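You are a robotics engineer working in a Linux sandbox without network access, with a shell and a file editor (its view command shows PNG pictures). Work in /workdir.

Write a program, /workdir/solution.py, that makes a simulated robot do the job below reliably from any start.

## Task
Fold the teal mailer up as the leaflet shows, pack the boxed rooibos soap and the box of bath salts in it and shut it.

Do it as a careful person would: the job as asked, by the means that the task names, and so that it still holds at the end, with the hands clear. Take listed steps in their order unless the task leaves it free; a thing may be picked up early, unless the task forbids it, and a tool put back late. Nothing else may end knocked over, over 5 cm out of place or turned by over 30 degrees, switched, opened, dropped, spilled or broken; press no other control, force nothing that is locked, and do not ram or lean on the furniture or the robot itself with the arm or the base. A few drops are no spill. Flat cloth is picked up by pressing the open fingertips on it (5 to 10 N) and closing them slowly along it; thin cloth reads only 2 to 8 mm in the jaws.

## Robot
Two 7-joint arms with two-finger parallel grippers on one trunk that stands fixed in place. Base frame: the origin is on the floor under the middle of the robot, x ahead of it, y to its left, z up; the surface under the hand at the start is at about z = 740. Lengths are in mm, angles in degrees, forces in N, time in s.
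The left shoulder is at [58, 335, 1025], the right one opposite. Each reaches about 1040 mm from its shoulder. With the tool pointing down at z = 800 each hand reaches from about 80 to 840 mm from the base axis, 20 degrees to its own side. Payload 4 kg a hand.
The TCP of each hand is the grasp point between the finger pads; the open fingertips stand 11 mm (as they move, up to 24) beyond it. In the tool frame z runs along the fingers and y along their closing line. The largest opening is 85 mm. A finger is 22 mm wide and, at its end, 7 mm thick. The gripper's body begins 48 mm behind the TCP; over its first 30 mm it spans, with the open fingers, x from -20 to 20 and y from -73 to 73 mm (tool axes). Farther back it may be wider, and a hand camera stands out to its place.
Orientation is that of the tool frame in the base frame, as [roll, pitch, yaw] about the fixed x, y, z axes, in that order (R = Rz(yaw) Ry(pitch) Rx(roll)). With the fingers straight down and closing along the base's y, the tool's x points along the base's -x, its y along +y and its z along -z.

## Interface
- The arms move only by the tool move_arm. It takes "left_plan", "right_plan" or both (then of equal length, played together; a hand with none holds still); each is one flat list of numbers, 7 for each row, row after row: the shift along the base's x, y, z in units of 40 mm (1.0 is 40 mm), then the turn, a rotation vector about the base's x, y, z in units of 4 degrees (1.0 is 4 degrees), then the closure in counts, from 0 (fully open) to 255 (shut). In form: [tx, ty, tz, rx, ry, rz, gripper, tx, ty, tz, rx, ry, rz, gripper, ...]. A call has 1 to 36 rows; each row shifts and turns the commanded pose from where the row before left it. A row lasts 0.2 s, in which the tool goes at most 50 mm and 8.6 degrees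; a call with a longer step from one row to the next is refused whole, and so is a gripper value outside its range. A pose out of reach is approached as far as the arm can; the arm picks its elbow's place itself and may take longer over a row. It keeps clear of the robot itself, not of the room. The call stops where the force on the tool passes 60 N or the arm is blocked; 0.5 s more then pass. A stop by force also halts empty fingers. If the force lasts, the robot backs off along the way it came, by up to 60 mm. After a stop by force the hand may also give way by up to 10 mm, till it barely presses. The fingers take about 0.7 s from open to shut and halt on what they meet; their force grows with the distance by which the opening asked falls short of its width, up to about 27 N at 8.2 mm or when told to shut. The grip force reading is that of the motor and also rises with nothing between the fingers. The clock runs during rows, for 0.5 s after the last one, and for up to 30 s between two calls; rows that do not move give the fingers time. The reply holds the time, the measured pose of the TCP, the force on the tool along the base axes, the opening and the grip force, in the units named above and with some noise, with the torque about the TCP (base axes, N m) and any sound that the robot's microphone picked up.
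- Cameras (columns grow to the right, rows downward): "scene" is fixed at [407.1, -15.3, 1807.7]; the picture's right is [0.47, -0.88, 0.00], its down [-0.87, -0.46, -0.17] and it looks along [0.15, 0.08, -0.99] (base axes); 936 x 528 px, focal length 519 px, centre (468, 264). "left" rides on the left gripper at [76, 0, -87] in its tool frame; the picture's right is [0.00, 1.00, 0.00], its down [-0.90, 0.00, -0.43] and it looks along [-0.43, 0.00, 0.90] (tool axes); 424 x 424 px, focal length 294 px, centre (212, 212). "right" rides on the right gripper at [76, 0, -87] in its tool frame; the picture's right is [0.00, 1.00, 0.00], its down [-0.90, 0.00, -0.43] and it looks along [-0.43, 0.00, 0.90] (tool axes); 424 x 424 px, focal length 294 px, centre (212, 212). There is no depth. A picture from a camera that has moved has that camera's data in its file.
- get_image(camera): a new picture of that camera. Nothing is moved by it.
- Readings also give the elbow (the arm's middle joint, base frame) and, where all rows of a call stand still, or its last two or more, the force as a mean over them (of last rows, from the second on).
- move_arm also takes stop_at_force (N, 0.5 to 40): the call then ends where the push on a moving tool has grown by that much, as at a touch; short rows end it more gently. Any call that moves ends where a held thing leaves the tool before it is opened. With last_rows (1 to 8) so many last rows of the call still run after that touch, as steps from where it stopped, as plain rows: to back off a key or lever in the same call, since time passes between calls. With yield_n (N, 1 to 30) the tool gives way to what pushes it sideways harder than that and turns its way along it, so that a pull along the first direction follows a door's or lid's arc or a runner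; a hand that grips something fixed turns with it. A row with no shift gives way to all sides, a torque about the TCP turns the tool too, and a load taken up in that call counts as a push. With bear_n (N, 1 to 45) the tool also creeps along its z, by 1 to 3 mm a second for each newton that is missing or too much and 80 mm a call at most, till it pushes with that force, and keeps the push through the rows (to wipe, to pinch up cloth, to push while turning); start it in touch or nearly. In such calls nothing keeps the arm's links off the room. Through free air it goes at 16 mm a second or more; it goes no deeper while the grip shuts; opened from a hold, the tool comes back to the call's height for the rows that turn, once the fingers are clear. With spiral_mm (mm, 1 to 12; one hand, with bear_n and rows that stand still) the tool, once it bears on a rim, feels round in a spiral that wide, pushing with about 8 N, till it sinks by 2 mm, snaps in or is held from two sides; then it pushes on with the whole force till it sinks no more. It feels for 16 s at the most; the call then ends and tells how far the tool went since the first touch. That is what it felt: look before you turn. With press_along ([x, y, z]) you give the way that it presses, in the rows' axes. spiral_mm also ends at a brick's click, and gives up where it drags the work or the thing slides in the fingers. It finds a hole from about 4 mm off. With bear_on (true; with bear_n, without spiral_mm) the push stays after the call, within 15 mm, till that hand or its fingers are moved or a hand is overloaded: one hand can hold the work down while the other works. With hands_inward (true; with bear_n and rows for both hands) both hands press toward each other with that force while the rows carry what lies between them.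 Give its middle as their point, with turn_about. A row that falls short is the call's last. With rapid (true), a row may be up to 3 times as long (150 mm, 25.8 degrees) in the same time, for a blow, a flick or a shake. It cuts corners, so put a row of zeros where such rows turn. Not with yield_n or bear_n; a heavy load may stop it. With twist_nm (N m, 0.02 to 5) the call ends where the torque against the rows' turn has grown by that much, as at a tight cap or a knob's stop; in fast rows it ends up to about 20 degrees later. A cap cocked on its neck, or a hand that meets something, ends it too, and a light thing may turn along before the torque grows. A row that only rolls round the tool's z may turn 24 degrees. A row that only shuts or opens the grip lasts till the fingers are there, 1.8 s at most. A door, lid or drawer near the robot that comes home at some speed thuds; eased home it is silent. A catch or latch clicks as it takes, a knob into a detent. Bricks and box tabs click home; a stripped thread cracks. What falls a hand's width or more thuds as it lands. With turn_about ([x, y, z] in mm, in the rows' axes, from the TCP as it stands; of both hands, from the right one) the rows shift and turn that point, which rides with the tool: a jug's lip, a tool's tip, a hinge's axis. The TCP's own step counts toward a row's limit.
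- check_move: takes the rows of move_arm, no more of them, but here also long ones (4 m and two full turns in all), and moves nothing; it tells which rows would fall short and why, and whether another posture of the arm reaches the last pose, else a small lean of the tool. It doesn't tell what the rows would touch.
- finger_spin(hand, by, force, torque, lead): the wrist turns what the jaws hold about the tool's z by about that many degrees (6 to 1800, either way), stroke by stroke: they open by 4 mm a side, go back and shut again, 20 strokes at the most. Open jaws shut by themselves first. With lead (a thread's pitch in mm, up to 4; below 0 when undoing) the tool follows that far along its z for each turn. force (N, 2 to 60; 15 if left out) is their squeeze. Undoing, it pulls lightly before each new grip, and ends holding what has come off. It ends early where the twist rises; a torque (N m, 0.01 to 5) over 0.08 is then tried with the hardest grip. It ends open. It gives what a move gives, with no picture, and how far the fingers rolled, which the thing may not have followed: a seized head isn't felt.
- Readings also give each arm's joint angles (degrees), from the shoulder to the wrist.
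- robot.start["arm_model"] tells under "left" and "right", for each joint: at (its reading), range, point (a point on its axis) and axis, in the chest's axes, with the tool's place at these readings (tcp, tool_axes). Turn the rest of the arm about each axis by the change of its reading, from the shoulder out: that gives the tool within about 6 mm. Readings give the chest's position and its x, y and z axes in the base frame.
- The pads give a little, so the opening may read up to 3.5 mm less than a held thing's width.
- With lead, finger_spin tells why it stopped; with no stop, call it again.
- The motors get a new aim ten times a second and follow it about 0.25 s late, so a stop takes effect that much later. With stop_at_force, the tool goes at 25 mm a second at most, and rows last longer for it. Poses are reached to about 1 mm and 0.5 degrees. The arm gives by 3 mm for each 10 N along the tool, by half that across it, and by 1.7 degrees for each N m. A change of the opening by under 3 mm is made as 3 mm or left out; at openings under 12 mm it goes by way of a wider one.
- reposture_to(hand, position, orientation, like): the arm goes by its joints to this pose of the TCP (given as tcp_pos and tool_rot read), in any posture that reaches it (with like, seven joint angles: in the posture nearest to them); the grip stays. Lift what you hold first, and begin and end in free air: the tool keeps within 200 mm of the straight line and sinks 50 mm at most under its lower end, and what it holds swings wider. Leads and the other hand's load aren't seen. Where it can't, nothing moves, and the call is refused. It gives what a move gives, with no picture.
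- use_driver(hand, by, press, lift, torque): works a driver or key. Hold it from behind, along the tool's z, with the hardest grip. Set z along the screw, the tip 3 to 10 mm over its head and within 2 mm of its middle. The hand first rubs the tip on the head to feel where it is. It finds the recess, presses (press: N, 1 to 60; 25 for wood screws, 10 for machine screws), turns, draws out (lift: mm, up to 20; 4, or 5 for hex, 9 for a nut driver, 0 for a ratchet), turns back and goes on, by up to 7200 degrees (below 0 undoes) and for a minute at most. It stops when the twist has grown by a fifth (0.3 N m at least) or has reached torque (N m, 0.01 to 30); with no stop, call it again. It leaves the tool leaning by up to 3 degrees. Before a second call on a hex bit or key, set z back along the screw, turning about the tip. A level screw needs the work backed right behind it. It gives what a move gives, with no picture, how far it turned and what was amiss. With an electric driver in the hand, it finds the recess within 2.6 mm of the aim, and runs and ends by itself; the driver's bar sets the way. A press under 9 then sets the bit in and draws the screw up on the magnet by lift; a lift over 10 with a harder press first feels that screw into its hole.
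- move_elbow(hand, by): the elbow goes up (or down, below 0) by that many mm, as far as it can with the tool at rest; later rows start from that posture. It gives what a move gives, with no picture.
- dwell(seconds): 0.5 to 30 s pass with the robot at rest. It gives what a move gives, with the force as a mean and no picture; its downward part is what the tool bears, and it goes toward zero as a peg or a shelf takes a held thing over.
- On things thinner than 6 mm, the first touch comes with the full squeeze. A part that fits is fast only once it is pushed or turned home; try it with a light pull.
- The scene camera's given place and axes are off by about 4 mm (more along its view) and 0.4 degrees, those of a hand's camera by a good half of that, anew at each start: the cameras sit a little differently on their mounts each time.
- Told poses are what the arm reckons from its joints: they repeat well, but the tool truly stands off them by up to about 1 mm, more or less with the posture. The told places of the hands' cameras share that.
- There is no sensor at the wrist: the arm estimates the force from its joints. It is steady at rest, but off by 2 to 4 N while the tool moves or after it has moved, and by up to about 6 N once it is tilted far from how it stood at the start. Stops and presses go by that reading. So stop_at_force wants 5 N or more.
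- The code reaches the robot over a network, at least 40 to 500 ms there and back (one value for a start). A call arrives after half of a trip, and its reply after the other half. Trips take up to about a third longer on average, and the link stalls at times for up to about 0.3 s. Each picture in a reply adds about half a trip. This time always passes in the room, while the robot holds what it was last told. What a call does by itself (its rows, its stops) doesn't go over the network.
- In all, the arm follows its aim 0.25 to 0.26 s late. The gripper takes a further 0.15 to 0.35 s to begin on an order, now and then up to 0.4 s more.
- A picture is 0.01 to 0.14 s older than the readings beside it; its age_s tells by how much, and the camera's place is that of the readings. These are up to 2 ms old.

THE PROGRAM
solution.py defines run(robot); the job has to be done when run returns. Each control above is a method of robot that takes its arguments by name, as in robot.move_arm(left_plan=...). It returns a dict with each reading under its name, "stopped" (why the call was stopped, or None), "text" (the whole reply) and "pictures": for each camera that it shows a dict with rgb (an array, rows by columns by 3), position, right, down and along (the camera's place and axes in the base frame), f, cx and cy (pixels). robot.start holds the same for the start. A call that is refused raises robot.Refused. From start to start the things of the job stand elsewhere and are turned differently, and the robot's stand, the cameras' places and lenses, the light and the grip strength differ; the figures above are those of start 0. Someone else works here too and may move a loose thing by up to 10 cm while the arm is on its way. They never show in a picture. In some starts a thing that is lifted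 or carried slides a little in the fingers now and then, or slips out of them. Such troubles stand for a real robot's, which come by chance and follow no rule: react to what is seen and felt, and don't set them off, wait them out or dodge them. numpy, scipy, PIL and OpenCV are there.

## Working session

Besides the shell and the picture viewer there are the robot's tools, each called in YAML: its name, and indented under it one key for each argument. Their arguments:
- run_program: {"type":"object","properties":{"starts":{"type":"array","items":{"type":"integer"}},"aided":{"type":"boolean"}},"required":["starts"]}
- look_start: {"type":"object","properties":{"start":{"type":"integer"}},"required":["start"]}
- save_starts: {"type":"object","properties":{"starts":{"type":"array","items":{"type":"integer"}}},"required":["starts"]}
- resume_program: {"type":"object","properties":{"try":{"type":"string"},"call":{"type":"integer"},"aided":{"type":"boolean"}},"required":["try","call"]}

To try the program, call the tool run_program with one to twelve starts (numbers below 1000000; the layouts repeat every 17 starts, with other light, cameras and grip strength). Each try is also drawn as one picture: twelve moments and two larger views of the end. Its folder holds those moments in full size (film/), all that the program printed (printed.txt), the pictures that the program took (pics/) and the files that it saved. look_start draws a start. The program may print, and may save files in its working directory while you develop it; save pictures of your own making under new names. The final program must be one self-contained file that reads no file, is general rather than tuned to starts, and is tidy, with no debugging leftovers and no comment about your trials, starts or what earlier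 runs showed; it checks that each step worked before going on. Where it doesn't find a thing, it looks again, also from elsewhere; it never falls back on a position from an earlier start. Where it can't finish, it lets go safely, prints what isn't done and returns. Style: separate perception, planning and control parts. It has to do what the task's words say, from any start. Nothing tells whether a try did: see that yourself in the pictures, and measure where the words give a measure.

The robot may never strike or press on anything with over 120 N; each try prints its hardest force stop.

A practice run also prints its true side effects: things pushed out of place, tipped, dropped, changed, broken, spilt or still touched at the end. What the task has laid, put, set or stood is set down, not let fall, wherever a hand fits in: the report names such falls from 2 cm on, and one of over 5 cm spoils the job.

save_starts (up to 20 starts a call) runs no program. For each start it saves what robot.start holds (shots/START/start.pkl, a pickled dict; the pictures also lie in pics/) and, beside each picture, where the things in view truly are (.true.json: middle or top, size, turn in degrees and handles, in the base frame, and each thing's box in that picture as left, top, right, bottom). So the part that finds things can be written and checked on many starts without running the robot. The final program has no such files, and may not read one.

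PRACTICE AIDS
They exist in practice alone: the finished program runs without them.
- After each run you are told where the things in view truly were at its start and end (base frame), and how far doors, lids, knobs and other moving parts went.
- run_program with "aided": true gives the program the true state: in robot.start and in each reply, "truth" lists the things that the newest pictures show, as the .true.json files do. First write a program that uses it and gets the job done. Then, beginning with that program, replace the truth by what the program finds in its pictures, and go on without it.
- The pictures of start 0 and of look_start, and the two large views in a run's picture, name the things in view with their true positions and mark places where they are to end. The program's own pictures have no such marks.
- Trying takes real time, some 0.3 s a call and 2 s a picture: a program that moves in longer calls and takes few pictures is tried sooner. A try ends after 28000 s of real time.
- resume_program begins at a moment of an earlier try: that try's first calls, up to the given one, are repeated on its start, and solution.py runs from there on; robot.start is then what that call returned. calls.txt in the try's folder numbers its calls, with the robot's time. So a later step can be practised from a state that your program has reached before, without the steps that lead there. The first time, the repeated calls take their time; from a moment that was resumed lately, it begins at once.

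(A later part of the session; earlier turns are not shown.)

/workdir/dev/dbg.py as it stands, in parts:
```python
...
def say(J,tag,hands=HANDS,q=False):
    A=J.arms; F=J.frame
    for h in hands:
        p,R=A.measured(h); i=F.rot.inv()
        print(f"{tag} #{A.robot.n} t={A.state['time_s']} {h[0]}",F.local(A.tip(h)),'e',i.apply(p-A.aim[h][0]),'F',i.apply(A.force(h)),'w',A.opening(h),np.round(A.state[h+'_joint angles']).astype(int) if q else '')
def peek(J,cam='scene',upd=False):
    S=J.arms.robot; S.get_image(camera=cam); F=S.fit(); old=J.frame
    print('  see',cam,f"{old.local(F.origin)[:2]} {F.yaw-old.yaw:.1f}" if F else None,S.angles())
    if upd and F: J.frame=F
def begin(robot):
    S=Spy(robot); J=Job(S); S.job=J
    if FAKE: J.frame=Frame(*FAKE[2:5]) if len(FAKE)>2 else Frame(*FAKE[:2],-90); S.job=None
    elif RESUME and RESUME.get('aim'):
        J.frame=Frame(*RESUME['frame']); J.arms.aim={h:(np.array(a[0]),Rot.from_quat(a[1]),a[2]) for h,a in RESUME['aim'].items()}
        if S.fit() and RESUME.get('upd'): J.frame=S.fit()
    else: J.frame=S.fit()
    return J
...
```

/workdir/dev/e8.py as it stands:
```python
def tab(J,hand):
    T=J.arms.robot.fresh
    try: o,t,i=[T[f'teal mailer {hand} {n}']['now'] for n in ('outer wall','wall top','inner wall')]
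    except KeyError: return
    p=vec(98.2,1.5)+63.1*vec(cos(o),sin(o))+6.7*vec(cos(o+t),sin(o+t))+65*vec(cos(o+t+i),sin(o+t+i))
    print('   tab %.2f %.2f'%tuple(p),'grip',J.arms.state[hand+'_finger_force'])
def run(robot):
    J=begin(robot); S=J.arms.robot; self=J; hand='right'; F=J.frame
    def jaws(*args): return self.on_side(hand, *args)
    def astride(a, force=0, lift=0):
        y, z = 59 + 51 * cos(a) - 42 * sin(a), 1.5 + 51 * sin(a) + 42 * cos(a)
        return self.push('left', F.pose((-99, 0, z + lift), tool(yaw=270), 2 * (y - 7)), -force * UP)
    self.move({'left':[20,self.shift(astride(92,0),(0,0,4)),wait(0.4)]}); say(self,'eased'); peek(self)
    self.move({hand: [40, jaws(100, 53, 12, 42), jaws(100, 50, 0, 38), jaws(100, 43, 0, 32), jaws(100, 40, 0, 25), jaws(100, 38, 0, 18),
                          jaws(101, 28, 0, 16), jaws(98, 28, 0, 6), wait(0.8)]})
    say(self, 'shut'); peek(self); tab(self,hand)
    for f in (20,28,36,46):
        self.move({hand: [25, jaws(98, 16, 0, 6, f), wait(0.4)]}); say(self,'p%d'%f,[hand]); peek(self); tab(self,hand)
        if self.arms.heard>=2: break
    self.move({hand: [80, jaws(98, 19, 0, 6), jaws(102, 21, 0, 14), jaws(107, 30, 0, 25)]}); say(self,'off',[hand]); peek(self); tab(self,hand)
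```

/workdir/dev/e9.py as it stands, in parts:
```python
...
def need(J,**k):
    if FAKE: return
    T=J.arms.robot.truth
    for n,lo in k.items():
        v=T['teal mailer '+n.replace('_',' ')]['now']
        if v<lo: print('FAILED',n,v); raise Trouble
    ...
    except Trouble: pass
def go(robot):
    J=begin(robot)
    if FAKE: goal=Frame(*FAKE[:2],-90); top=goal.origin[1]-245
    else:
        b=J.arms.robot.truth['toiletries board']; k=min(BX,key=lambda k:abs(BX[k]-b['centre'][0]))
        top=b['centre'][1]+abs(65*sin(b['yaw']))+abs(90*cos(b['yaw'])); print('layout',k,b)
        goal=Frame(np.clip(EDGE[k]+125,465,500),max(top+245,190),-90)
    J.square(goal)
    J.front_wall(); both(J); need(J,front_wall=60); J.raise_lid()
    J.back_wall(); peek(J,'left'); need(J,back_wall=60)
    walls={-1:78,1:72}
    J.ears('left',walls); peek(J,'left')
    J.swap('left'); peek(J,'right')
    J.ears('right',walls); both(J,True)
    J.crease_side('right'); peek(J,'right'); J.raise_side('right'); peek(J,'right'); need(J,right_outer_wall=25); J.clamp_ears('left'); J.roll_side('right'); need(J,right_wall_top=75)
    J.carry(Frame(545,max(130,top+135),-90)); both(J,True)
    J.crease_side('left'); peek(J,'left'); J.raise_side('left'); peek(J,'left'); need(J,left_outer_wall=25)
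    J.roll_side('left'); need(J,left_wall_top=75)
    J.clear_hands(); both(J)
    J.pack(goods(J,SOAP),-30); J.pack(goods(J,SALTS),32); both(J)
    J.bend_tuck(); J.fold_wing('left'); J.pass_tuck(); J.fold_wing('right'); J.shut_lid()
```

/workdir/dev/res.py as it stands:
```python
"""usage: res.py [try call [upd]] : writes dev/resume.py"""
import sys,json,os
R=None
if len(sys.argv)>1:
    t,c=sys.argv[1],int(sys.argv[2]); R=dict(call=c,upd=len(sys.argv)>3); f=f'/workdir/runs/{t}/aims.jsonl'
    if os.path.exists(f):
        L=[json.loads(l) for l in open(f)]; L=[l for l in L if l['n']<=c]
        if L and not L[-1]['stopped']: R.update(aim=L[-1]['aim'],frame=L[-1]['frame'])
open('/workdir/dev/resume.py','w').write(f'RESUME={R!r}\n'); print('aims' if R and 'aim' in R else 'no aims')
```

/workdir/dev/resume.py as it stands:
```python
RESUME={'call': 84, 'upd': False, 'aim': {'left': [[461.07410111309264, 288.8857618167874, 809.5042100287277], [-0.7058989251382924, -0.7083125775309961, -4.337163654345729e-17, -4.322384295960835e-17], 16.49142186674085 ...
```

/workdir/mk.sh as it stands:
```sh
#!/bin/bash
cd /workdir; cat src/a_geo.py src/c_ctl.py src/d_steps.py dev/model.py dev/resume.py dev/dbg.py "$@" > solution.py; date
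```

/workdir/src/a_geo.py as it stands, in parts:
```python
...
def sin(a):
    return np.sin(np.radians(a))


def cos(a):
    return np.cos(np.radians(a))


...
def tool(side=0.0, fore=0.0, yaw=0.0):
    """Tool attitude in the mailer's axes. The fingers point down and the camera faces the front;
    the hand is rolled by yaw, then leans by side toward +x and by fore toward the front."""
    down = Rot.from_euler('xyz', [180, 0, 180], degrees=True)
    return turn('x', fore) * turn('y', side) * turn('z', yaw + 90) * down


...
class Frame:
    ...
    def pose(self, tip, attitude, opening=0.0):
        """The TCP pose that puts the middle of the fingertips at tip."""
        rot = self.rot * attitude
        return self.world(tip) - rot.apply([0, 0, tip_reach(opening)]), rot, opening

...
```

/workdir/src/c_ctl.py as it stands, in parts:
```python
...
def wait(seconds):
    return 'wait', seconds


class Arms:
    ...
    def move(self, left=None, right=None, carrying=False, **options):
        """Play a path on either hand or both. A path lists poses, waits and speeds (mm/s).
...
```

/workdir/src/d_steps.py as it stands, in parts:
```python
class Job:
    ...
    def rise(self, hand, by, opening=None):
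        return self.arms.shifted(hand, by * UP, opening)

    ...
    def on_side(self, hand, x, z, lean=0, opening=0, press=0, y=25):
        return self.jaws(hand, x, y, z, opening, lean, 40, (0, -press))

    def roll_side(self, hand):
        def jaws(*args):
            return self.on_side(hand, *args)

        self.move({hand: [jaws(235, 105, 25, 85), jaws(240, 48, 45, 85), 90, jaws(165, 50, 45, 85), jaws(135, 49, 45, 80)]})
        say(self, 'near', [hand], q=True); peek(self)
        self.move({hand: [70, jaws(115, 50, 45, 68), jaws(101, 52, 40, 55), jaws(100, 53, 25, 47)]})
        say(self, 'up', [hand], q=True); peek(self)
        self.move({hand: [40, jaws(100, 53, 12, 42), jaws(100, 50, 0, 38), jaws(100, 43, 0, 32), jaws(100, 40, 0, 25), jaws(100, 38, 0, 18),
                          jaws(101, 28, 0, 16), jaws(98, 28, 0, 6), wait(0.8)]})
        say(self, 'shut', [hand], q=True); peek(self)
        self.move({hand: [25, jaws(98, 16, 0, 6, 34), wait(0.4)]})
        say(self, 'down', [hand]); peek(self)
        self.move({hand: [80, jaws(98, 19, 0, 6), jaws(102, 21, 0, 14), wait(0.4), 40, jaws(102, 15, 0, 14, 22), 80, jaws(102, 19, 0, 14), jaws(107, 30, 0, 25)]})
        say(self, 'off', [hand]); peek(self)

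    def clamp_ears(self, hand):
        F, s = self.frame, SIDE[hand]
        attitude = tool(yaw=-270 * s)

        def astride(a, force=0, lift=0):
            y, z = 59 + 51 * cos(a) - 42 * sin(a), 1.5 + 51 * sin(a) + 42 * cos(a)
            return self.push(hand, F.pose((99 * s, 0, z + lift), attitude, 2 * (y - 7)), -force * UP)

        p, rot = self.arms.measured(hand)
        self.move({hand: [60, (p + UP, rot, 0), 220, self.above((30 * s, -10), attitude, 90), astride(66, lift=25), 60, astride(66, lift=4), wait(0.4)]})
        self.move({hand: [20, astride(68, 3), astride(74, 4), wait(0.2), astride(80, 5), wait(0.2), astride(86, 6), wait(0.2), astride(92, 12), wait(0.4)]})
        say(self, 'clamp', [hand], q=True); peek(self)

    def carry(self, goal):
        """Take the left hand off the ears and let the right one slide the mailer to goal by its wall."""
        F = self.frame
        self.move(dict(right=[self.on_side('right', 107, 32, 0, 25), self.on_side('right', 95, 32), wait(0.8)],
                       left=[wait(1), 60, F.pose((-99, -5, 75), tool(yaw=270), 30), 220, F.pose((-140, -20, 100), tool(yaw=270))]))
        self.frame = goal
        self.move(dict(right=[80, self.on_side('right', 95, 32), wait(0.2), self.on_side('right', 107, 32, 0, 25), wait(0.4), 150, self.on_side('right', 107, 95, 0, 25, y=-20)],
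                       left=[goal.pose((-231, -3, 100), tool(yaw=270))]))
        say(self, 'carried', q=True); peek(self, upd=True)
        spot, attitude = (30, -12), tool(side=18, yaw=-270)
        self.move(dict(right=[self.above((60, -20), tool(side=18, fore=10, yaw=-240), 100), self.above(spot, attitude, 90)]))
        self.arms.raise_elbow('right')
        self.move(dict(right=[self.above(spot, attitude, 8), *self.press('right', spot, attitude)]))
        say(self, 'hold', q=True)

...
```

```bash
cd /workdir && python3 - <<'E'
s=open('dev/e8.py').read()
s=s[:s.index('def run')]+'''def run(robot):
    J=begin(robot); S=J.arms.robot; self=J; hand='right'; F=J.frame
    def jaws(*args): return self.on_side(hand, *args)
    self.move({'left':[40,self.rise('left',20),wait(0.2)]}); say(self,'eased'); peek(self); tab(self,hand)
    for f in (20,28,36,46):
        self.move({hand: [25, jaws(98, 16, 0, 6, f), wait(0.4)]}); say(self,'p%d'%f,[hand]); peek(self); tab(self,hand)
        if self.arms.heard>=2: break
    self.move({hand: [80, jaws(98, 19, 0, 6), jaws(102, 21, 0, 14), jaws(107, 30, 0, 25)]}); say(self,'off',[hand]); peek(self); tab(self,hand)
'''
open('dev/e8.py','w').write(s)
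E
python3 dev/res.py 045_start3 86; ./mk.sh dev/e8.py
```

```text
aims
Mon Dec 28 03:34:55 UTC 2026
```

resume_program:
  try: "045_start3"
  call: 86
  aided: true

```text
start 3: the program ran to its end; ended at 213 s after 12 calls; force stops 0; side effects: none; picture: runs/050_start3/film.png
truly, at the start (base frame, mm): teal mailer middle [437.0, 169.0, 741.0], turned -82.0 degrees; boxed rooibos soap middle [461.0, -201.0, 757.0], turned -135.0 degrees; teal mailer inside top [441.0, 170.0, 743.0], turned -82.0 degrees; box of bath salts middle [526.0, -266.0, 757.0], turned -135.0 degrees; teal mailer left back ear middle [508.0, 302.0, 741.0], turned to 0.0 degrees (shut 90.0, open 0.0); teal mailer left lid wing middle [599.0, 305.0, 741.0], turned to 0.0 degrees (shut 90.0, open 0.0); toiletries board middle [494.0, -233.0, 744.0], turned -135.0 degrees; teal mailer back wall middle [527.0, 182.0, 741.0], turned to -0.0 degrees (shut 90.0, open 0.0); teal mailer lid middle [615.0, 196.0, 741.0], turned to -0.0 degrees (shut 90.0, open 0.0); teal mailer left outer wall middle [418.0, 298.0, 741.0], turned to -0.0 degrees (shut 90.0, open 0.0); teal mailer left wall top middle [413.0, 332.0, 741.0], turned to 0.0 degrees (shut 90.0, open 0.0); teal mailer left inner wall middle [408.0, 366.0, 741.0], turned to 0.0 degrees (shut 90.0, open 0.0); teal mailer tuck flap middle [699.0, 208.0, 741.0], turned to -0.0 degrees (shut 90.0, open 0.0); teal mailer left front ear middle [331.0, 276.0, 741.0], turned to -0.0 degrees (shut 90.0, open 0.0); teal mailer right inner wall middle [467.0, -28.0, 741.0], turned to 0.0 degrees (shut 90.0, open 0.0); teal mailer right lid wing middle [632.0, 86.0, 741.0], turned to 0.0 degrees (shut 90.0, open 0.0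)
truly, at the end (base frame, mm): teal mailer middle [470.0, 189.0, 741.0], turned -90.0 degrees; boxed rooibos soap middle [461.0, -201.0, 757.0], turned -135.0 degrees; teal mailer inside top [474.0, 189.0, 743.0], turned -90.0 degrees; box of bath salts middle [526.0, -266.0, 757.0], turned -135.0 degrees; teal mailer right wall top middle [471.0, 94.0, 804.0], turned to 92.9 degrees (shut 90.0, open 0.0); teal mailer right inner wall middle [471.0, 98.0, 773.0], turned to 86.5 degrees (shut 90.0, open 0.0); teal mailer right outer wall middle [471.0, 91.0, 773.0], turned to 89.6 degrees (shut 90.0, open 0.0); teal mailer left front ear middle [437.0, 289.0, 771.0], turned to 79.5 degrees (shut 90.0, open 0.0); teal mailer left back ear middle [503.0, 290.0, 771.0], turned to 78.8 degrees (shut 90.0, open 0.0); teal mailer left lid wing middle [532.0, 300.0, 862.0], turned to -0.8 degrees (shut 90.0, open 0.0); teal mailer left outer wall middle [470.0, 319.0, 742.0], turned to 0.3 degrees (shut 90.0, open 0.0); teal mailer right lid wing middle [533.0, 79.0, 862.0], turned to 0.0 degrees (shut 90.0, open 0.0); teal mailer left wall top middle [470.0, 354.0, 742.0], turned to 0.2 degrees (shut 90.0, open 0.0); teal mailer back wall middle [529.0, 190.0, 773.0], turned to 91.0 degrees (shut 90.0, open 0.0); teal mailer front wall middle [412.0, 189.0, 773.0], turned to 91.0 degrees (shut 90.0, open 0.0); teal mailer lid middle [532.0, 190.0, 862.0], turned to -4.9 degrees (shut 90.0, open 0.0)
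truly, parts that move: teal mailer left back ear turns from 90 (shut) to 0 (open) degrees: 0 at the start, 0 to 78.8 on the way, 78.8 at the end; teal mailer left lid wing turns from 90 (shut) to 0 (open) degrees: 0 at the start, -0.8 to 0 on the way, -0.8 at the end; teal mailer back wall turns from 90 (shut) to 0 (open) degrees: -0 at the start, -0 to 91.3 on the way, 91 at the end; teal mailer lid turns from 90 (shut) to 0 (open) degrees: -0 at the start, -5.8 to -0 on the way, -4.9 at the end; teal mailer left outer wall turns from 90 (shut) to 0 (open) degrees: -0 at the start, -0.1 to 0.3 on the way, 0.3 at the end; teal mailer left wall top turns from 90 (shut) to 0 (open) degrees: 0 at the start, 0 to 0.2 on the way, 0.2 at the end; teal mailer left inner wall turns from 90 (shut) to 0 (open) degrees: 0 at the start, 0 to 0.2 on the way, 0.2 at the end; teal mailer tuck flap turns from 90 (shut) to 0 (open) degrees: -0 at the start, -0 to -0 on the way, -0 at the end
eased #87 t=198.8 l [-100.2   -1.6   65.6] e [-1.2  0.3  0.5] F [-0.5  1.   0.2] w 16.3 
eased #87 t=198.8 r [94.7 25.2 31.6] e [-0.4  0.1  3.6] F [1.7 1.9 6.7] w 9.9 
  see scene [0.5 5.4] 0.9 bw=91 fw=91 lbe=79 lfe=80 lid=-6 riw=122 row=90 rwt=56
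   tab 90.81 3.31 grip 13.3
p20 #89 t=201.8 r [94.3 26.  19.9] e [-3.1  3.1 17.2] F [ 0.5  1.  25. ] w 9.1 
  see scene [-1.1  6.7] -0.2 bw=91 fw=91 lbe=79 lfe=80 lid=-6 riw=113 row=90 rwt=67
   tab 91.91 2.19 grip 11.2
p28 #91 t=204.1 r [94.2 25.9 19.3] e [-4.2  4.1 22.1] F [ 2.1  1.  33.7] w 9.6 
  see scene [-1.1  6.7] -0.2 bw=91 fw=91 lbe=79 lfe=80 lid=-6 riw=112 row=90 rwt=68
   tab 91.97 2.07 grip 11.5
p36 #93 t=206.3 r [94.3 25.7 18.7] e [-4.9  5.  26.9] F [ 0.4  3.2 41.3] w 9.6 
  see scene [-1.1  6.7] -0.2 bw=91 fw=91 lbe=79 lfe=80 lid=-6 riw=110 row=90 rwt=70
   tab 92.01 1.87 grip 11.3
  TXT ['heard: click, click']
p46 #95 t=208.5 r [94.3 25.3 16. ] e [-6.2  5.9 31.1] F [ 2.   3.3 46.9] w 9.6 
  see scene [-1.1  6.5] 0.0 bw=91 fw=91 lbe=79 lfe=80 lid=-6 riw=87 row=90 rwt=94
   tab 92.07 -0.77 grip 12.1
off #97 t=212.3 r [93.7 25.  30.7] e [-0.9 -0.1  0.6] F [ 0.5  2.8 -4.4] w 24.8 
  see scene [0.6 7. ] 0.0 bw=91 fw=91 lbe=79 lfe=80 lid=-5 riw=86 row=90 rwt=93
   tab 90.81 -0.68 grip 0.0
```

```bash
cd /workdir && python3 - <<'E'
s=open('dev/e8.py').read()
s=s[:s.index('def run')]+'''def run(robot):
    J=begin(robot); S=J.arms.robot; self=J; hand='right'; F=J.frame
    def jaws(*args): return self.on_side(hand, *args)
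    self.move({'left':[40,self.rise('left',20),wait(0.2)]})
    self.move({hand: [25, jaws(98, 18, 0, 6, 10),jaws(101, 18, 0, 36, 10), wait(0.6)]}); say(self,'o',[hand]); peek(self); tab(self,hand)
    for f in (20,28,36,44):
        self.move({hand: [25, jaws(101, 16, 0, 36, f), wait(0.4)]}); say(self,'p%d'%f,[hand]); peek(self); tab(self,hand)
    self.move({hand: [25, jaws(101, 22, 0, 36, 0), jaws(98, 22, 0, 6), wait(0.8)]}); say(self,'shut',[hand]); peek(self); tab(self,hand)
    for f in (12,20,28,36,46):
        self.move({hand: [25, jaws(98, 16, 0, 6, f), wait(0.4)]}); say(self,'p%d'%f,[hand]); peek(self); tab(self,hand)
        if self.arms.heard>=2: break
    self.move({hand: [80, jaws(98, 19, 0, 6), jaws(102, 21, 0, 14), jaws(107, 30, 0, 25)]}); say(self,'off',[hand]); peek(self); tab(self,hand)
'''
open('dev/e8.py','w').write(s)
E
python3 dev/res.py 045_start3 86; ./mk.sh dev/e8.py
```

```text
aims
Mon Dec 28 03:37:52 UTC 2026
```

resume_program:
  try: "045_start3"
  call: 86
  aided: true

```text
start 3: the program ran to its end; ended at 228 s after 23 calls; force stops 0; side effects: none; picture: runs/051_start3/film.png
truly, at the start (base frame, mm): teal mailer middle [437.0, 169.0, 741.0], turned -82.0 degrees; boxed rooibos soap middle [461.0, -201.0, 757.0], turned -135.0 degrees; teal mailer inside top [441.0, 170.0, 743.0], turned -82.0 degrees; box of bath salts middle [526.0, -266.0, 757.0], turned -135.0 degrees; teal mailer left back ear middle [508.0, 302.0, 741.0], turned to 0.0 degrees (shut 90.0, open 0.0); teal mailer left lid wing middle [599.0, 305.0, 741.0], turned to 0.0 degrees (shut 90.0, open 0.0); toiletries board middle [494.0, -233.0, 744.0], turned -135.0 degrees; teal mailer back wall middle [527.0, 182.0, 741.0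], turned to -0.0 degrees (shut 90.0, open 0.0); teal mailer lid middle [615.0, 196.0, 741.0], turned to -0.0 degrees (shut 90.0, open 0.0); teal mailer left outer wall middle [418.0, 298.0, 741.0], turned to -0.0 degrees (shut 90.0, open 0.0); teal mailer left wall top middle [413.0, 332.0, 741.0], turned to 0.0 degrees (shut 90.0, open 0.0); teal mailer left inner wall middle [408.0, 366.0, 741.0], turned to 0.0 degrees (shut 90.0, open 0.0); teal mailer tuck flap middle [699.0, 208.0, 741.0], turned to -0.0 degrees (shut 90.0, open 0.0); teal mailer left front ear middle [331.0, 276.0, 741.0], turned to -0.0 degrees (shut 90.0, open 0.0); teal mailer right inner wall middle [467.0, -28.0, 741.0], turned to 0.0 degrees (shut 90.0, open 0.0); teal mailer right lid wing middle [632.0, 86.0, 741.0], turned to 0.0 degrees (shut 90.0, open 0.0)
truly, at the end (base frame, mm): teal mailer middle [471.0, 190.0, 741.0], turned -90.0 degrees; boxed rooibos soap middle [461.0, -201.0, 757.0], turned -135.0 degrees; teal mailer inside top [475.0, 190.0, 743.0], turned -90.0 degrees; teal mailer right wall top middle [472.0, 95.0, 805.0], turned to 86.8 degrees (shut 90.0, open 0.0); teal mailer right inner wall middle [472.0, 99.0, 774.0], turned to 92.6 degrees (shut 90.0, open 0.0); teal mailer right outer wall middle [472.0, 91.0, 773.0], turned to 89.5 degrees (shut 90.0, open 0.0); teal mailer right back ear middle [506.0, 95.0, 773.0], turned to 89.5 degrees (shut 90.0, open 0.0); teal mailer left front ear middle [436.0, 289.0, 773.0], turned to 79.5 degrees (shut 90.0, open 0.0); teal mailer left back ear middle [505.0, 290.0, 773.0], turned to 78.8 degrees (shut 90.0, open 0.0); teal mailer left lid wing middle [540.0, 301.0, 862.0], turned to -0.8 degrees (shut 90.0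, open 0.0); teal mailer left outer wall middle [470.0, 320.0, 742.0], turned to 0.7 degrees (shut 90.0, open 0.0); teal mailer right lid wing middle [541.0, 80.0, 862.0], turned to 0.0 degrees (shut 90.0, open 0.0); teal mailer left wall top middle [470.0, 355.0, 742.0], turned to 0.3 degrees (shut 90.0, open 0.0); teal mailer back wall middle [532.0, 190.0, 773.0], turned to 87.4 degrees (shut 90.0, open 0.0); teal mailer front wall middle [411.0, 190.0, 773.0], turned to 87.5 degrees (shut 90.0, open 0.0); teal mailer lid middle [540.0, 191.0, 861.0], turned to -4.9 degrees (shut 90.0, open 0.0)
truly, parts that move: teal mailer left back ear turns from 90 (shut) to 0 (open) degrees: 0 at the start, 0 to 78.8 on the way, 78.8 at the end; teal mailer left lid wing turns from 90 (shut) to 0 (open) degrees: 0 at the start, -0.8 to 0 on the way, -0.8 at the end; teal mailer back wall turns from 90 (shut) to 0 (open) degrees: -0 at the start, -0 to 91.3 on the way, 87.4 at the end; teal mailer lid turns from 90 (shut) to 0 (open) degrees: -0 at the start, -5.8 to -0 on the way, -4.9 at the end; teal mailer left outer wall turns from 90 (shut) to 0 (open) degrees: -0 at the start, -0 to 0.7 on the way, 0.7 at the end; teal mailer left wall top turns from 90 (shut) to 0 (open) degrees: 0 at the start, 0 to 0.3 on the way, 0.3 at the end; teal mailer left inner wall turns from 90 (shut) to 0 (open) degrees: 0 at the start, 0 to 0.3 on the way, 0.3 at the end; teal mailer tuck flap turns from 90 (shut) to 0 (open) degrees: -0 at the start, -0 to -0 on the way, -0 at the end
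o #88 t=201.7 r [84.1 25.7 20.2] e [0.1 2.  9. ] F [ 5.1  1.3 13.7] w 36.5 
  see scene [-9.2  8.7] -0.2 bw=91 fw=91 lbe=79 lfe=80 lid=-5 riw=99 row=90 rwt=65
   tab 74.20 4.80 grip 0.3
p20 #90 t=203.9 r [83.5 25.3 19.3] e [-1.7  3.  17. ] F [ 4.   3.1 24.9] w 36.5 
  see scene [-9.2  8.7] -0.2 bw=83 fw=91 lbe=79 lfe=80 lid=-5 riw=96 row=90 rwt=68
   tab 73.86 4.64 grip 0.2
p28 #92 t=206.1 r [83.3 25.5 18.8] e [-2.8  4.1 22. ] F [ 5.4  3.6 32.8] w 36.5 
  see scene [-9.8  8.7] -0.2 bw=83 fw=91 lbe=79 lfe=80 lid=-5 riw=94 row=90 rwt=70
   tab 73.66 4.53 grip 0.2
p36 #94 t=208.3 r [82.5 25.2 17.1] e [-4.6  4.9 25.8] F [ 0.9  4.1 36. ] w 36.5 
  see scene [-9.8  8.7] -0.2 bw=84 fw=84 lbe=79 lfe=80 lid=-5 riw=78 row=90 rwt=85
   tab 72.73 2.86 grip 0.0
p44 #96 t=210.6 r [82.5 25.1 16.5] e [-5.7  5.8 30.8] F [ 2.   3.1 43.2] w 36.0 
  see scene [-9.9  8.7] -0.2 bw=84 fw=84 lbe=79 lfe=80 lid=-5 riw=75 row=90 rwt=88
   tab 72.82 2.47 grip 0.1
shut #98 t=215.8 r [94.2 25.8 22.6] e [-0.9  0.8  0.6] F [ 0.3  1.4 -1. ] w 9.1 
  see scene [-1.   7.7] -0.4 bw=83 fw=83 lbe=79 lfe=80 riw=111 row=90 rwt=69
   tab 91.94 1.98 grip 15.5
p12 #100 t=218.2 r [94.2 25.3 21.4] e [-2.2  1.3 13.1] F [ 0.3 -0.1 14.2] w 9.1 
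  see scene [-1.   7.7] -0.2 bw=83 fw=83 lbe=79 lfe=80 riw=110 row=90 rwt=70
   tab 92.03 1.92 grip 15.9
p20 #102 t=220.4 r [94.2 25.3 20.5] e [-3.2  2.3 17.6] F [-0.4 -0.2 21.5] w 9.1 
  see scene [-0.9  7.7] -0.2 bw=83 fw=83 lbe=79 lfe=80 riw=109 row=90 rwt=71
   tab 91.98 1.79 grip 15.3
p28 #104 t=222.7 r [94.2 25.4 19.8] e [-4.1  3.3 22.3] F [-0.8  1.7 27.1] w 9.6 
  see scene [-0.9  7.7] -0.2 bw=83 fw=83 lbe=79 lfe=80 riw=104 row=90 rwt=76
   tab 91.91 1.18 grip 16.6
  TXT ['heard: click, click']
p36 #106 t=224.9 r [94.3 25.1 18.1] e [-5.   4.1 26.1] F [-0.8  2.5 34.1] w 9.6 
  see scene [-0.9  7.7] -0.2 bw=87 fw=87 lbe=79 lfe=80 riw=93 row=90 rwt=87
   tab 92.06 -0.05 grip 16.1
off #108 t=227.7 r [94.2 25.  31.3] e [-0.3 -0.1  1.2] F [ 0.   2.2 -3. ] w 24.8 
  see scene [-0.1  7.7] 0.2 bw=87 fw=88 lbe=79 lfe=80 lid=-5 riw=93 row=90 rwt=87
   tab 90.82 0.04 grip 0.1
```

```bash
cd /workdir && python3 - <<'E'
s=open('src/d_steps.py').read()
a=s.index("        self.move({hand: [25, jaws(98, 16, 0, 6, 34), wait(0.4)]})")
b=s.index("    def clamp_ears")
s=s[:a]+'''        self.lock_side(hand)

    def lock_side(self, hand):
        def jaws(*args):
            return self.on_side(hand, *args)

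        clicks = self.arms.heard
        if hand == 'right':
            self.move(dict(left=[60, self.rise('left', 25)]))
        for attempt in range(4):
            self.move({hand: [25, jaws(98, 16, 0, 6, 44), wait(0.6)]})
            say(self, 'down', [hand]); peek(self)
            if self.arms.heard > clicks:
                break
            self.move({hand: [60, jaws(98, 18, 0, 6, 10), jaws(101, 18, 0, 30, 10), wait(0.6), 25, jaws(101, 16, 0, 30, 44), wait(0.6),
                              60, jaws(101, 22, 0, 30), jaws(98, 22, 0, 6), wait(0.8)]})
            say(self, 'again', [hand]); peek(self)
        self.move({hand: [80, jaws(98, 19, 0, 6), jaws(102, 21, 0, 14), jaws(107, 30, 0, 25)]})
        say(self, 'off', [hand]); peek(self)

'''+s[b:]
s=s.replace("left=[wait(1), 60, F.pose((-99, -5, 75), tool(yaw=270), 30), 220, F.pose((-140, -20, 100), tool(yaw=270))]))","left=[F.pose((-99, -5, 80), tool(yaw=270), 16), F.pose((-140, -20, 100), tool(yaw=270))]))")
open('src/d_steps.py','w').write(s)
s=open('dev/e9.py').read()
head=s[:s.index('def go(')]
open('dev/e8.py','w').write(head+'''def go(robot):
    J=begin(robot); peek(J)
    b=J.arms.robot.truth['toiletries board']; top=b['centre'][1]+abs(65*sin(b['yaw']))+abs(90*cos(b['yaw']))
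    J.lock_side('right'); need(J,right_wall_top=75)
'''+s[s.index("    J.carry("):])
E
python3 dev/res.py 045_start3 86; ./mk.sh dev/e8.py
```

```text
aims
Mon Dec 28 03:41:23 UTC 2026
```

resume_program:
  try: "045_start3"
  call: 86
  aided: true

```text
start 3: the program crashed; ended at 198 s after 1 calls; force stops 0; side effects: gift mailer left front ear is still touched; gift mailer left back ear is still touched; gift mailer right side is still touched; gift mailer right inner is still touched; gift mailer left dust is still touched; picture: runs/052_start3/film.png
truly, at the start (base frame, mm): teal mailer middle [437.0, 169.0, 741.0], turned -82.0 degrees; boxed rooibos soap middle [461.0, -201.0, 757.0], turned -135.0 degrees; teal mailer inside top [441.0, 170.0, 743.0], turned -82.0 degrees; box of bath salts middle [526.0, -266.0, 757.0], turned -135.0 degrees; teal mailer left back ear middle [508.0, 302.0, 741.0], turned to 0.0 degrees (shut 90.0, open 0.0); teal mailer left lid wing middle [599.0, 305.0, 741.0], turned to 0.0 degrees (shut 90.0, open 0.0); toiletries board middle [494.0, -233.0, 744.0], turned -135.0 degrees; teal mailer back wall middle [527.0, 182.0, 741.0], turned to -0.0 degrees (shut 90.0, open 0.0); teal mailer lid middle [615.0, 196.0, 741.0], turned to -0.0 degrees (shut 90.0, open 0.0); teal mailer left outer wall middle [418.0, 298.0, 741.0], turned to -0.0 degrees (shut 90.0, open 0.0); teal mailer left wall top middle [413.0, 332.0, 741.0], turned to 0.0 degrees (shut 90.0, open 0.0); teal mailer left inner wall middle [408.0, 366.0, 741.0], turned to 0.0 degrees (shut 90.0, open 0.0); teal mailer tuck flap middle [699.0, 208.0, 741.0], turned to -0.0 degrees (shut 90.0, open 0.0); teal mailer left front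 ear middle [331.0, 276.0, 741.0], turned to -0.0 degrees (shut 90.0, open 0.0); teal mailer right inner wall middle [467.0, -28.0, 741.0], turned to 0.0 degrees (shut 90.0, open 0.0); teal mailer right lid wing middle [632.0, 86.0, 741.0], turned to 0.0 degrees (shut 90.0, open 0.0)
truly, at the end (base frame, mm): teal mailer middle [467.0, 188.0, 741.0], turned -88.0 degrees; boxed rooibos soap middle [461.0, -201.0, 757.0], turned -135.0 degrees; teal mailer inside top [471.0, 188.0, 743.0], turned -88.0 degrees; teal mailer right inner wall middle [470.0, 97.0, 778.0], turned to 126.0 degrees (shut 90.0, open 0.0); teal mailer right wall top middle [470.0, 93.0, 807.0], turned to 50.5 degrees (shut 90.0, open 0.0); teal mailer right outer wall middle [470.0, 90.0, 773.0], turned to 90.5 degrees (shut 90.0, open 0.0); teal mailer left front ear middle [431.0, 286.0, 771.0], turned to 79.4 degrees (shut 90.0, open 0.0); teal mailer left back ear middle [496.0, 288.0, 771.0], turned to 78.8 degrees (shut 90.0, open 0.0); teal mailer left outer wall middle [463.0, 317.0, 742.0], turned to 0.0 degrees (shut 90.0, open 0.0); teal mailer left lid wing middle [526.0, 300.0, 862.0], turned to -0.8 degrees (shut 90.0, open 0.0); teal mailer left wall top middle [462.0, 352.0, 742.0], turned to 0.0 degrees (shut 90.0, open 0.0); teal mailer right lid wing middle [533.0, 79.0, 862.0], turned to 0.0 degrees (shut 90.0, open 0.0); teal mailer back wall middle [525.0, 189.0, 773.0], turned to 91.2 degrees (shut 90.0, open 0.0); teal mailer front wall middle [409.0, 186.0, 773.0], turned to 91.4 degrees (shut 90.0, open 0.0); teal mailer left inner wall middle [461.0, 387.0, 742.0], turned to -0.0 degrees (shut 90.0, open 0.0); teal mailer lid middle [529.0, 189.0, 862.0], turned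 to -5.8 degrees (shut 90.0, open 0.0)
truly, parts that move: teal mailer left back ear turns from 90 (shut) to 0 (open) degrees: 0 at the start, 0 to 78.8 on the way, 78.8 at the end; teal mailer left lid wing turns from 90 (shut) to 0 (open) degrees: 0 at the start, -0.8 to 0 on the way, -0.8 at the end; teal mailer back wall turns from 90 (shut) to 0 (open) degrees: -0 at the start, -0 to 91.2 on the way, 91.2 at the end; teal mailer lid turns from 90 (shut) to 0 (open) degrees: -0 at the start, -5.8 to -0 on the way, -5.8 at the end; teal mailer left outer wall turns from 90 (shut) to 0 (open) degrees: -0 at the start, -0 to -0 on the way, 0 at the end; teal mailer left wall top turns from 90 (shut) to 0 (open) degrees: 0 at the start, 0 to 0 on the way, 0 at the end; teal mailer left inner wall turns from 90 (shut) to 0 (open) degrees: 0 at the start, 0 to 0 on the way, -0 at the end; teal mailer tuck flap turns from 90 (shut) to 0 (open) degrees: -0 at the start, -0 to -0 on the way, -0 at the end
  see scene [2.6 3.6] 1.5 bw=91 fw=91 lbe=79 lfe=79 lid=-6 riw=126 row=90 rwt=47
Traceback (most recent call last):
  File "solution.py", line 677, in run
    try: go(robot)
         ~~^^^^^^^
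  File "solution.py", line 681, in go
    b=J.arms.robot.truth['toiletries board']; top=b['centre'][1]+abs(65*sin(b['yaw']))+abs(90*cos(b['yaw']))
      ~~~~~~~~~~~~~~~~~~^^^^^^^^^^^^^^^^^^^^
KeyError: 'toiletries board'
```

```bash
cd /workdir && python3 - <<'E'
s=open('dev/e8.py').read()
s=s.replace("b=J.arms.robot.truth['toiletries board'];","b=dict(centre=[494,-233],yaw=-135);")
open('dev/e8.py','w').write(s)
E
./mk.sh dev/e8.py
```

```text
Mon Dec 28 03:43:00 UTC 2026
```

resume_program:
  try: "045_start3"
  call: 86
  aided: true

```text
start 3: the program ran to its end; ended at 413 s after 96 calls; force stops 0; side effects: none; picture: runs/053_start3/film.png
truly, at the start (base frame, mm): teal mailer middle [437.0, 169.0, 741.0], turned -82.0 degrees; boxed rooibos soap middle [461.0, -201.0, 757.0], turned -135.0 degrees; teal mailer inside top [441.0, 170.0, 743.0], turned -82.0 degrees; box of bath salts middle [526.0, -266.0, 757.0], turned -135.0 degrees; teal mailer left back ear middle [508.0, 302.0, 741.0], turned to 0.0 degrees (shut 90.0, open 0.0); teal mailer left lid wing middle [599.0, 305.0, 741.0], turned to 0.0 degrees (shut 90.0, open 0.0); toiletries board middle [494.0, -233.0, 744.0], turned -135.0 degrees; teal mailer back wall middle [527.0, 182.0, 741.0], turned to -0.0 degrees (shut 90.0, open 0.0); teal mailer lid middle [615.0, 196.0, 741.0], turned to -0.0 degrees (shut 90.0, open 0.0); teal mailer left outer wall middle [418.0, 298.0, 741.0], turned to -0.0 degrees (shut 90.0, open 0.0); teal mailer left wall top middle [413.0, 332.0, 741.0], turned to 0.0 degrees (shut 90.0, open 0.0); teal mailer left inner wall middle [408.0, 366.0, 741.0], turned to 0.0 degrees (shut 90.0, open 0.0); teal mailer tuck flap middle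 [699.0, 208.0, 741.0], turned to -0.0 degrees (shut 90.0, open 0.0); teal mailer left front ear middle [331.0, 276.0, 741.0], turned to -0.0 degrees (shut 90.0, open 0.0); teal mailer right inner wall middle [467.0, -28.0, 741.0], turned to 0.0 degrees (shut 90.0, open 0.0); teal mailer right lid wing middle [632.0, 86.0, 741.0], turned to 0.0 degrees (shut 90.0, open 0.0)
truly, at the end (base frame, mm): teal mailer middle [546.0, 130.0, 741.0], turned -91.0 degrees; teal mailer lid middle [546.0, 130.0, 805.0], turned to 88.0 degrees (shut 90.0, open 0.0); teal mailer right wall top middle [543.0, 35.0, 805.0], turned to 89.6 degrees (shut 90.0, open 0.0); teal mailer tuck flap middle [489.0, 132.0, 778.0], turned to 91.6 degrees (shut 90.0, open 0.0); teal mailer front wall middle [486.0, 132.0, 773.0], turned to 89.2 degrees (shut 90.0, open 0.0); teal mailer right lid wing middle [543.0, 44.0, 782.0], turned to 91.9 degrees (shut 90.0, open 0.0); teal mailer right front ear middle [510.0, 36.0, 772.0], turned to 89.5 degrees (shut 90.0, open 0.0); teal mailer right outer wall middle [543.0, 32.0, 773.0], turned to 89.6 degrees (shut 90.0, open 0.0); teal mailer left wall top middle [548.0, 225.0, 804.0], turned to 92.8 degrees (shut 90.0, open 0.0); teal mailer back wall middle [604.0, 129.0, 773.0], turned to 91.2 degrees (shut 90.0, open 0.0); teal mailer left inner wall middle [548.0, 222.0, 773.0], turned to 86.6 degrees (shut 90.0, open 0.0); teal mailer left outer wall middle [548.0, 229.0, 773.0], turned to 89.6 degrees (shut 90.0, open 0.0); mailer leaflet middle [879.0, -52.0, 873.0], turned -94.0 degrees; toiletries board middle [494.0, -233.0, 744.0], turned -135.0 degrees
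truly, parts that move: teal mailer left back ear turns from 90 (shut) to 0 (open) degrees: 0 at the start, 0 to 90 on the way, 89.5 at the end; teal mailer left lid wing turns from 90 (shut) to 0 (open) degrees: 0 at the start, -0.8 to 160.2 on the way, 91.9 at the end; teal mailer back wall turns from 90 (shut) to 0 (open) degrees: -0 at the start, -0 to 91.3 on the way, 91.2 at the end; teal mailer lid turns from 90 (shut) to 0 (open) degrees: -0 at the start, -5.8 to 88 on the way, 88 at the end; teal mailer left outer wall turns from 90 (shut) to 0 (open) degrees: -0 at the start, -0.4 to 90.5 on the way, 89.6 at the end; teal mailer left wall top turns from 90 (shut) to 0 (open) degrees: 0 at the start, -1.4 to 94.2 on the way, 92.8 at the end; teal mailer left inner wall turns from 90 (shut) to 0 (open) degrees: 0 at the start, 0 to 121.8 on the way, 86.6 at the end; teal mailer tuck flap turns from 90 (shut) to 0 (open) degrees: -0 at the start, -0.6 to 132.1 on the way, 91.6 at the end
8.8  55.4 135.7] e [-0.2 -1.6 -1.2] F [ 2.8  6.6 -3.8] w 60.8 [ 10  66  10  81 -94  86 -38]
  see scene [ 0.1 -0.8] -1.5 bw=90 liw=86 llw=92 lwt=93 lid=-4 rbe=90 rfe=90 riw=90 rlw=92 row=90 rwt=90 tf=51
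wing #164 t=375.6 r [ 51.9  57.  135. ] e [-0.2 -1.6 -1.7] F [ 2.7  5.3 -2.4] w 16.0 [ 13  66   8  80 -96  83 -39]
  see scene [-1.1 -0.9] -0.8 bw=90 liw=86 llw=92 lwt=93 lid=-5 rbe=90 rfe=90 riw=90 rlw=160 row=90 rwt=90 tf=51
off #166 t=381.6 r [175.2  58.8 135.8] e [-2.  -1.7 -0.8] F [ 0.9  5.7 -3.1] w 53.6 
  see scene [ 0.5 -0.9] -0.8 liw=86 llw=92 low=90 lwt=93 lid=-5 rbe=90 rfe=90 riw=90 rlw=92 row=90 rwt=90 tf=52
stop #168 t=387.1 l [-130.8   49.4  196.9] e [-0.8  0.2 -0. ] F [0.2 2.6 4.4] w 24.8 [-54  85 -65  74 -17  71 -22]
stop #168 t=387.1 r [54.1 70.  43.7] e [-0.9 -1.6 -1.3] F [-0.9  3.5 -2.2] w 0.0 [ 20  70  17  58 -72  77  12]
  see left [ 0.5 -1.7] -1.1 bw=90 fw=89 llw=92 low=90 lwt=93 lid=-5 rfe=90 riw=90 rlw=92 row=90 rwt=90 tf=49
above #170 t=394.4 l [ 39.7  64.4 220.6] e [-0.4  0.4  0.1] F [-0.5  1.5  0.4] w 44.0 [  3  61 -74  46  56 102  42]
above #170 t=394.4 r [54.1 69.6 43.5] e [-1.  -2.  -1.4] F [ 0.9  3.  -3.3] w 0.0 [ 21  70  18  58 -73  78  12]
  see scene [ 0.5 -1.8] -1.0 bw=90 fw=89 liw=86 llw=92 lwt=93 lid=-5 rfe=90 riw=90 rlw=92 row=90 rwt=90 tf=49
  see left [ 0.5 -1.7] -1.1 bw=90 fw=89 liw=86 llw=92 low=90 lwt=93 lid=-5 rfe=90 rlw=92 row=90 rwt=90 tf=49
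146 #173 t=401.1 l [ 39.4 -23.5 106.2] e [-0.7  0.7  0.9] F [-0.1  0.8  2.2] w 25.6 
  see scene [ 0.7 -0.9] -0.8 bw=91 fw=90 lwt=93 lid=53 rfe=90 rlw=92 row=90 rwt=90 tf=120
162 #175 t=403.4 l [ 39.1 -33.5  83.5] e [-0.8  0.5  1.2] F [ 0.4 -0.5  2.5] w 33.3 
  see scene [ 0.5 -0.1] -0.7 bw=91 fw=90 liw=87 low=90 lwt=93 lid=68 rfe=90 rlw=92 row=90 rwt=90 tf=119
home #177 t=407.1 l [ 39.1 -65.3  59. ] e [-0.8  0.9  1. ] F [-0.2  2.6  2.2] w 70.4 
home #177 t=407.1 r [54.2 69.5 43.5] e [-0.9 -2.1 -1.4] F [ 0.   3.7 -0.5] w 0.0 
  see scene [ 1.2 -5. ] -1.8 bw=91 fw=89 lid=88 rfe=90 rlw=92 row=90 rwt=90 tf=92
off #179 t=411.2 l [ 39.4 -65.7 169.3] e [-0.5  0.6  0.6] F [-0.8  1.4  0.1] w 70.1 
off #179 t=411.2 r [183.2  94.5 108.3] e [-1.9 -2.6 -1.6] F [-0.3  3.4 -0.6] w 0.0 
  see scene [ 1.1 -5.1] -1.7 bw=91 fw=89 liw=87 low=90 lwt=93 lid=88 rfe=90 rlw=92 row=90 rwt=90 tf=92
  see left [ 1.1 -5.1] -1.7 bw=91 fw=89 liw=87 low=90 lwt=93 lid=88 rfe=90 rlw=92 row=90 rwt=90 tf=92
  see right [ 1.1 -5.1] -1.7 bw=91 fw=89 liw=87 low=90 lwt=93 lid=88 rfe=90 rlw=92 row=90 rwt=90 tf=92
```

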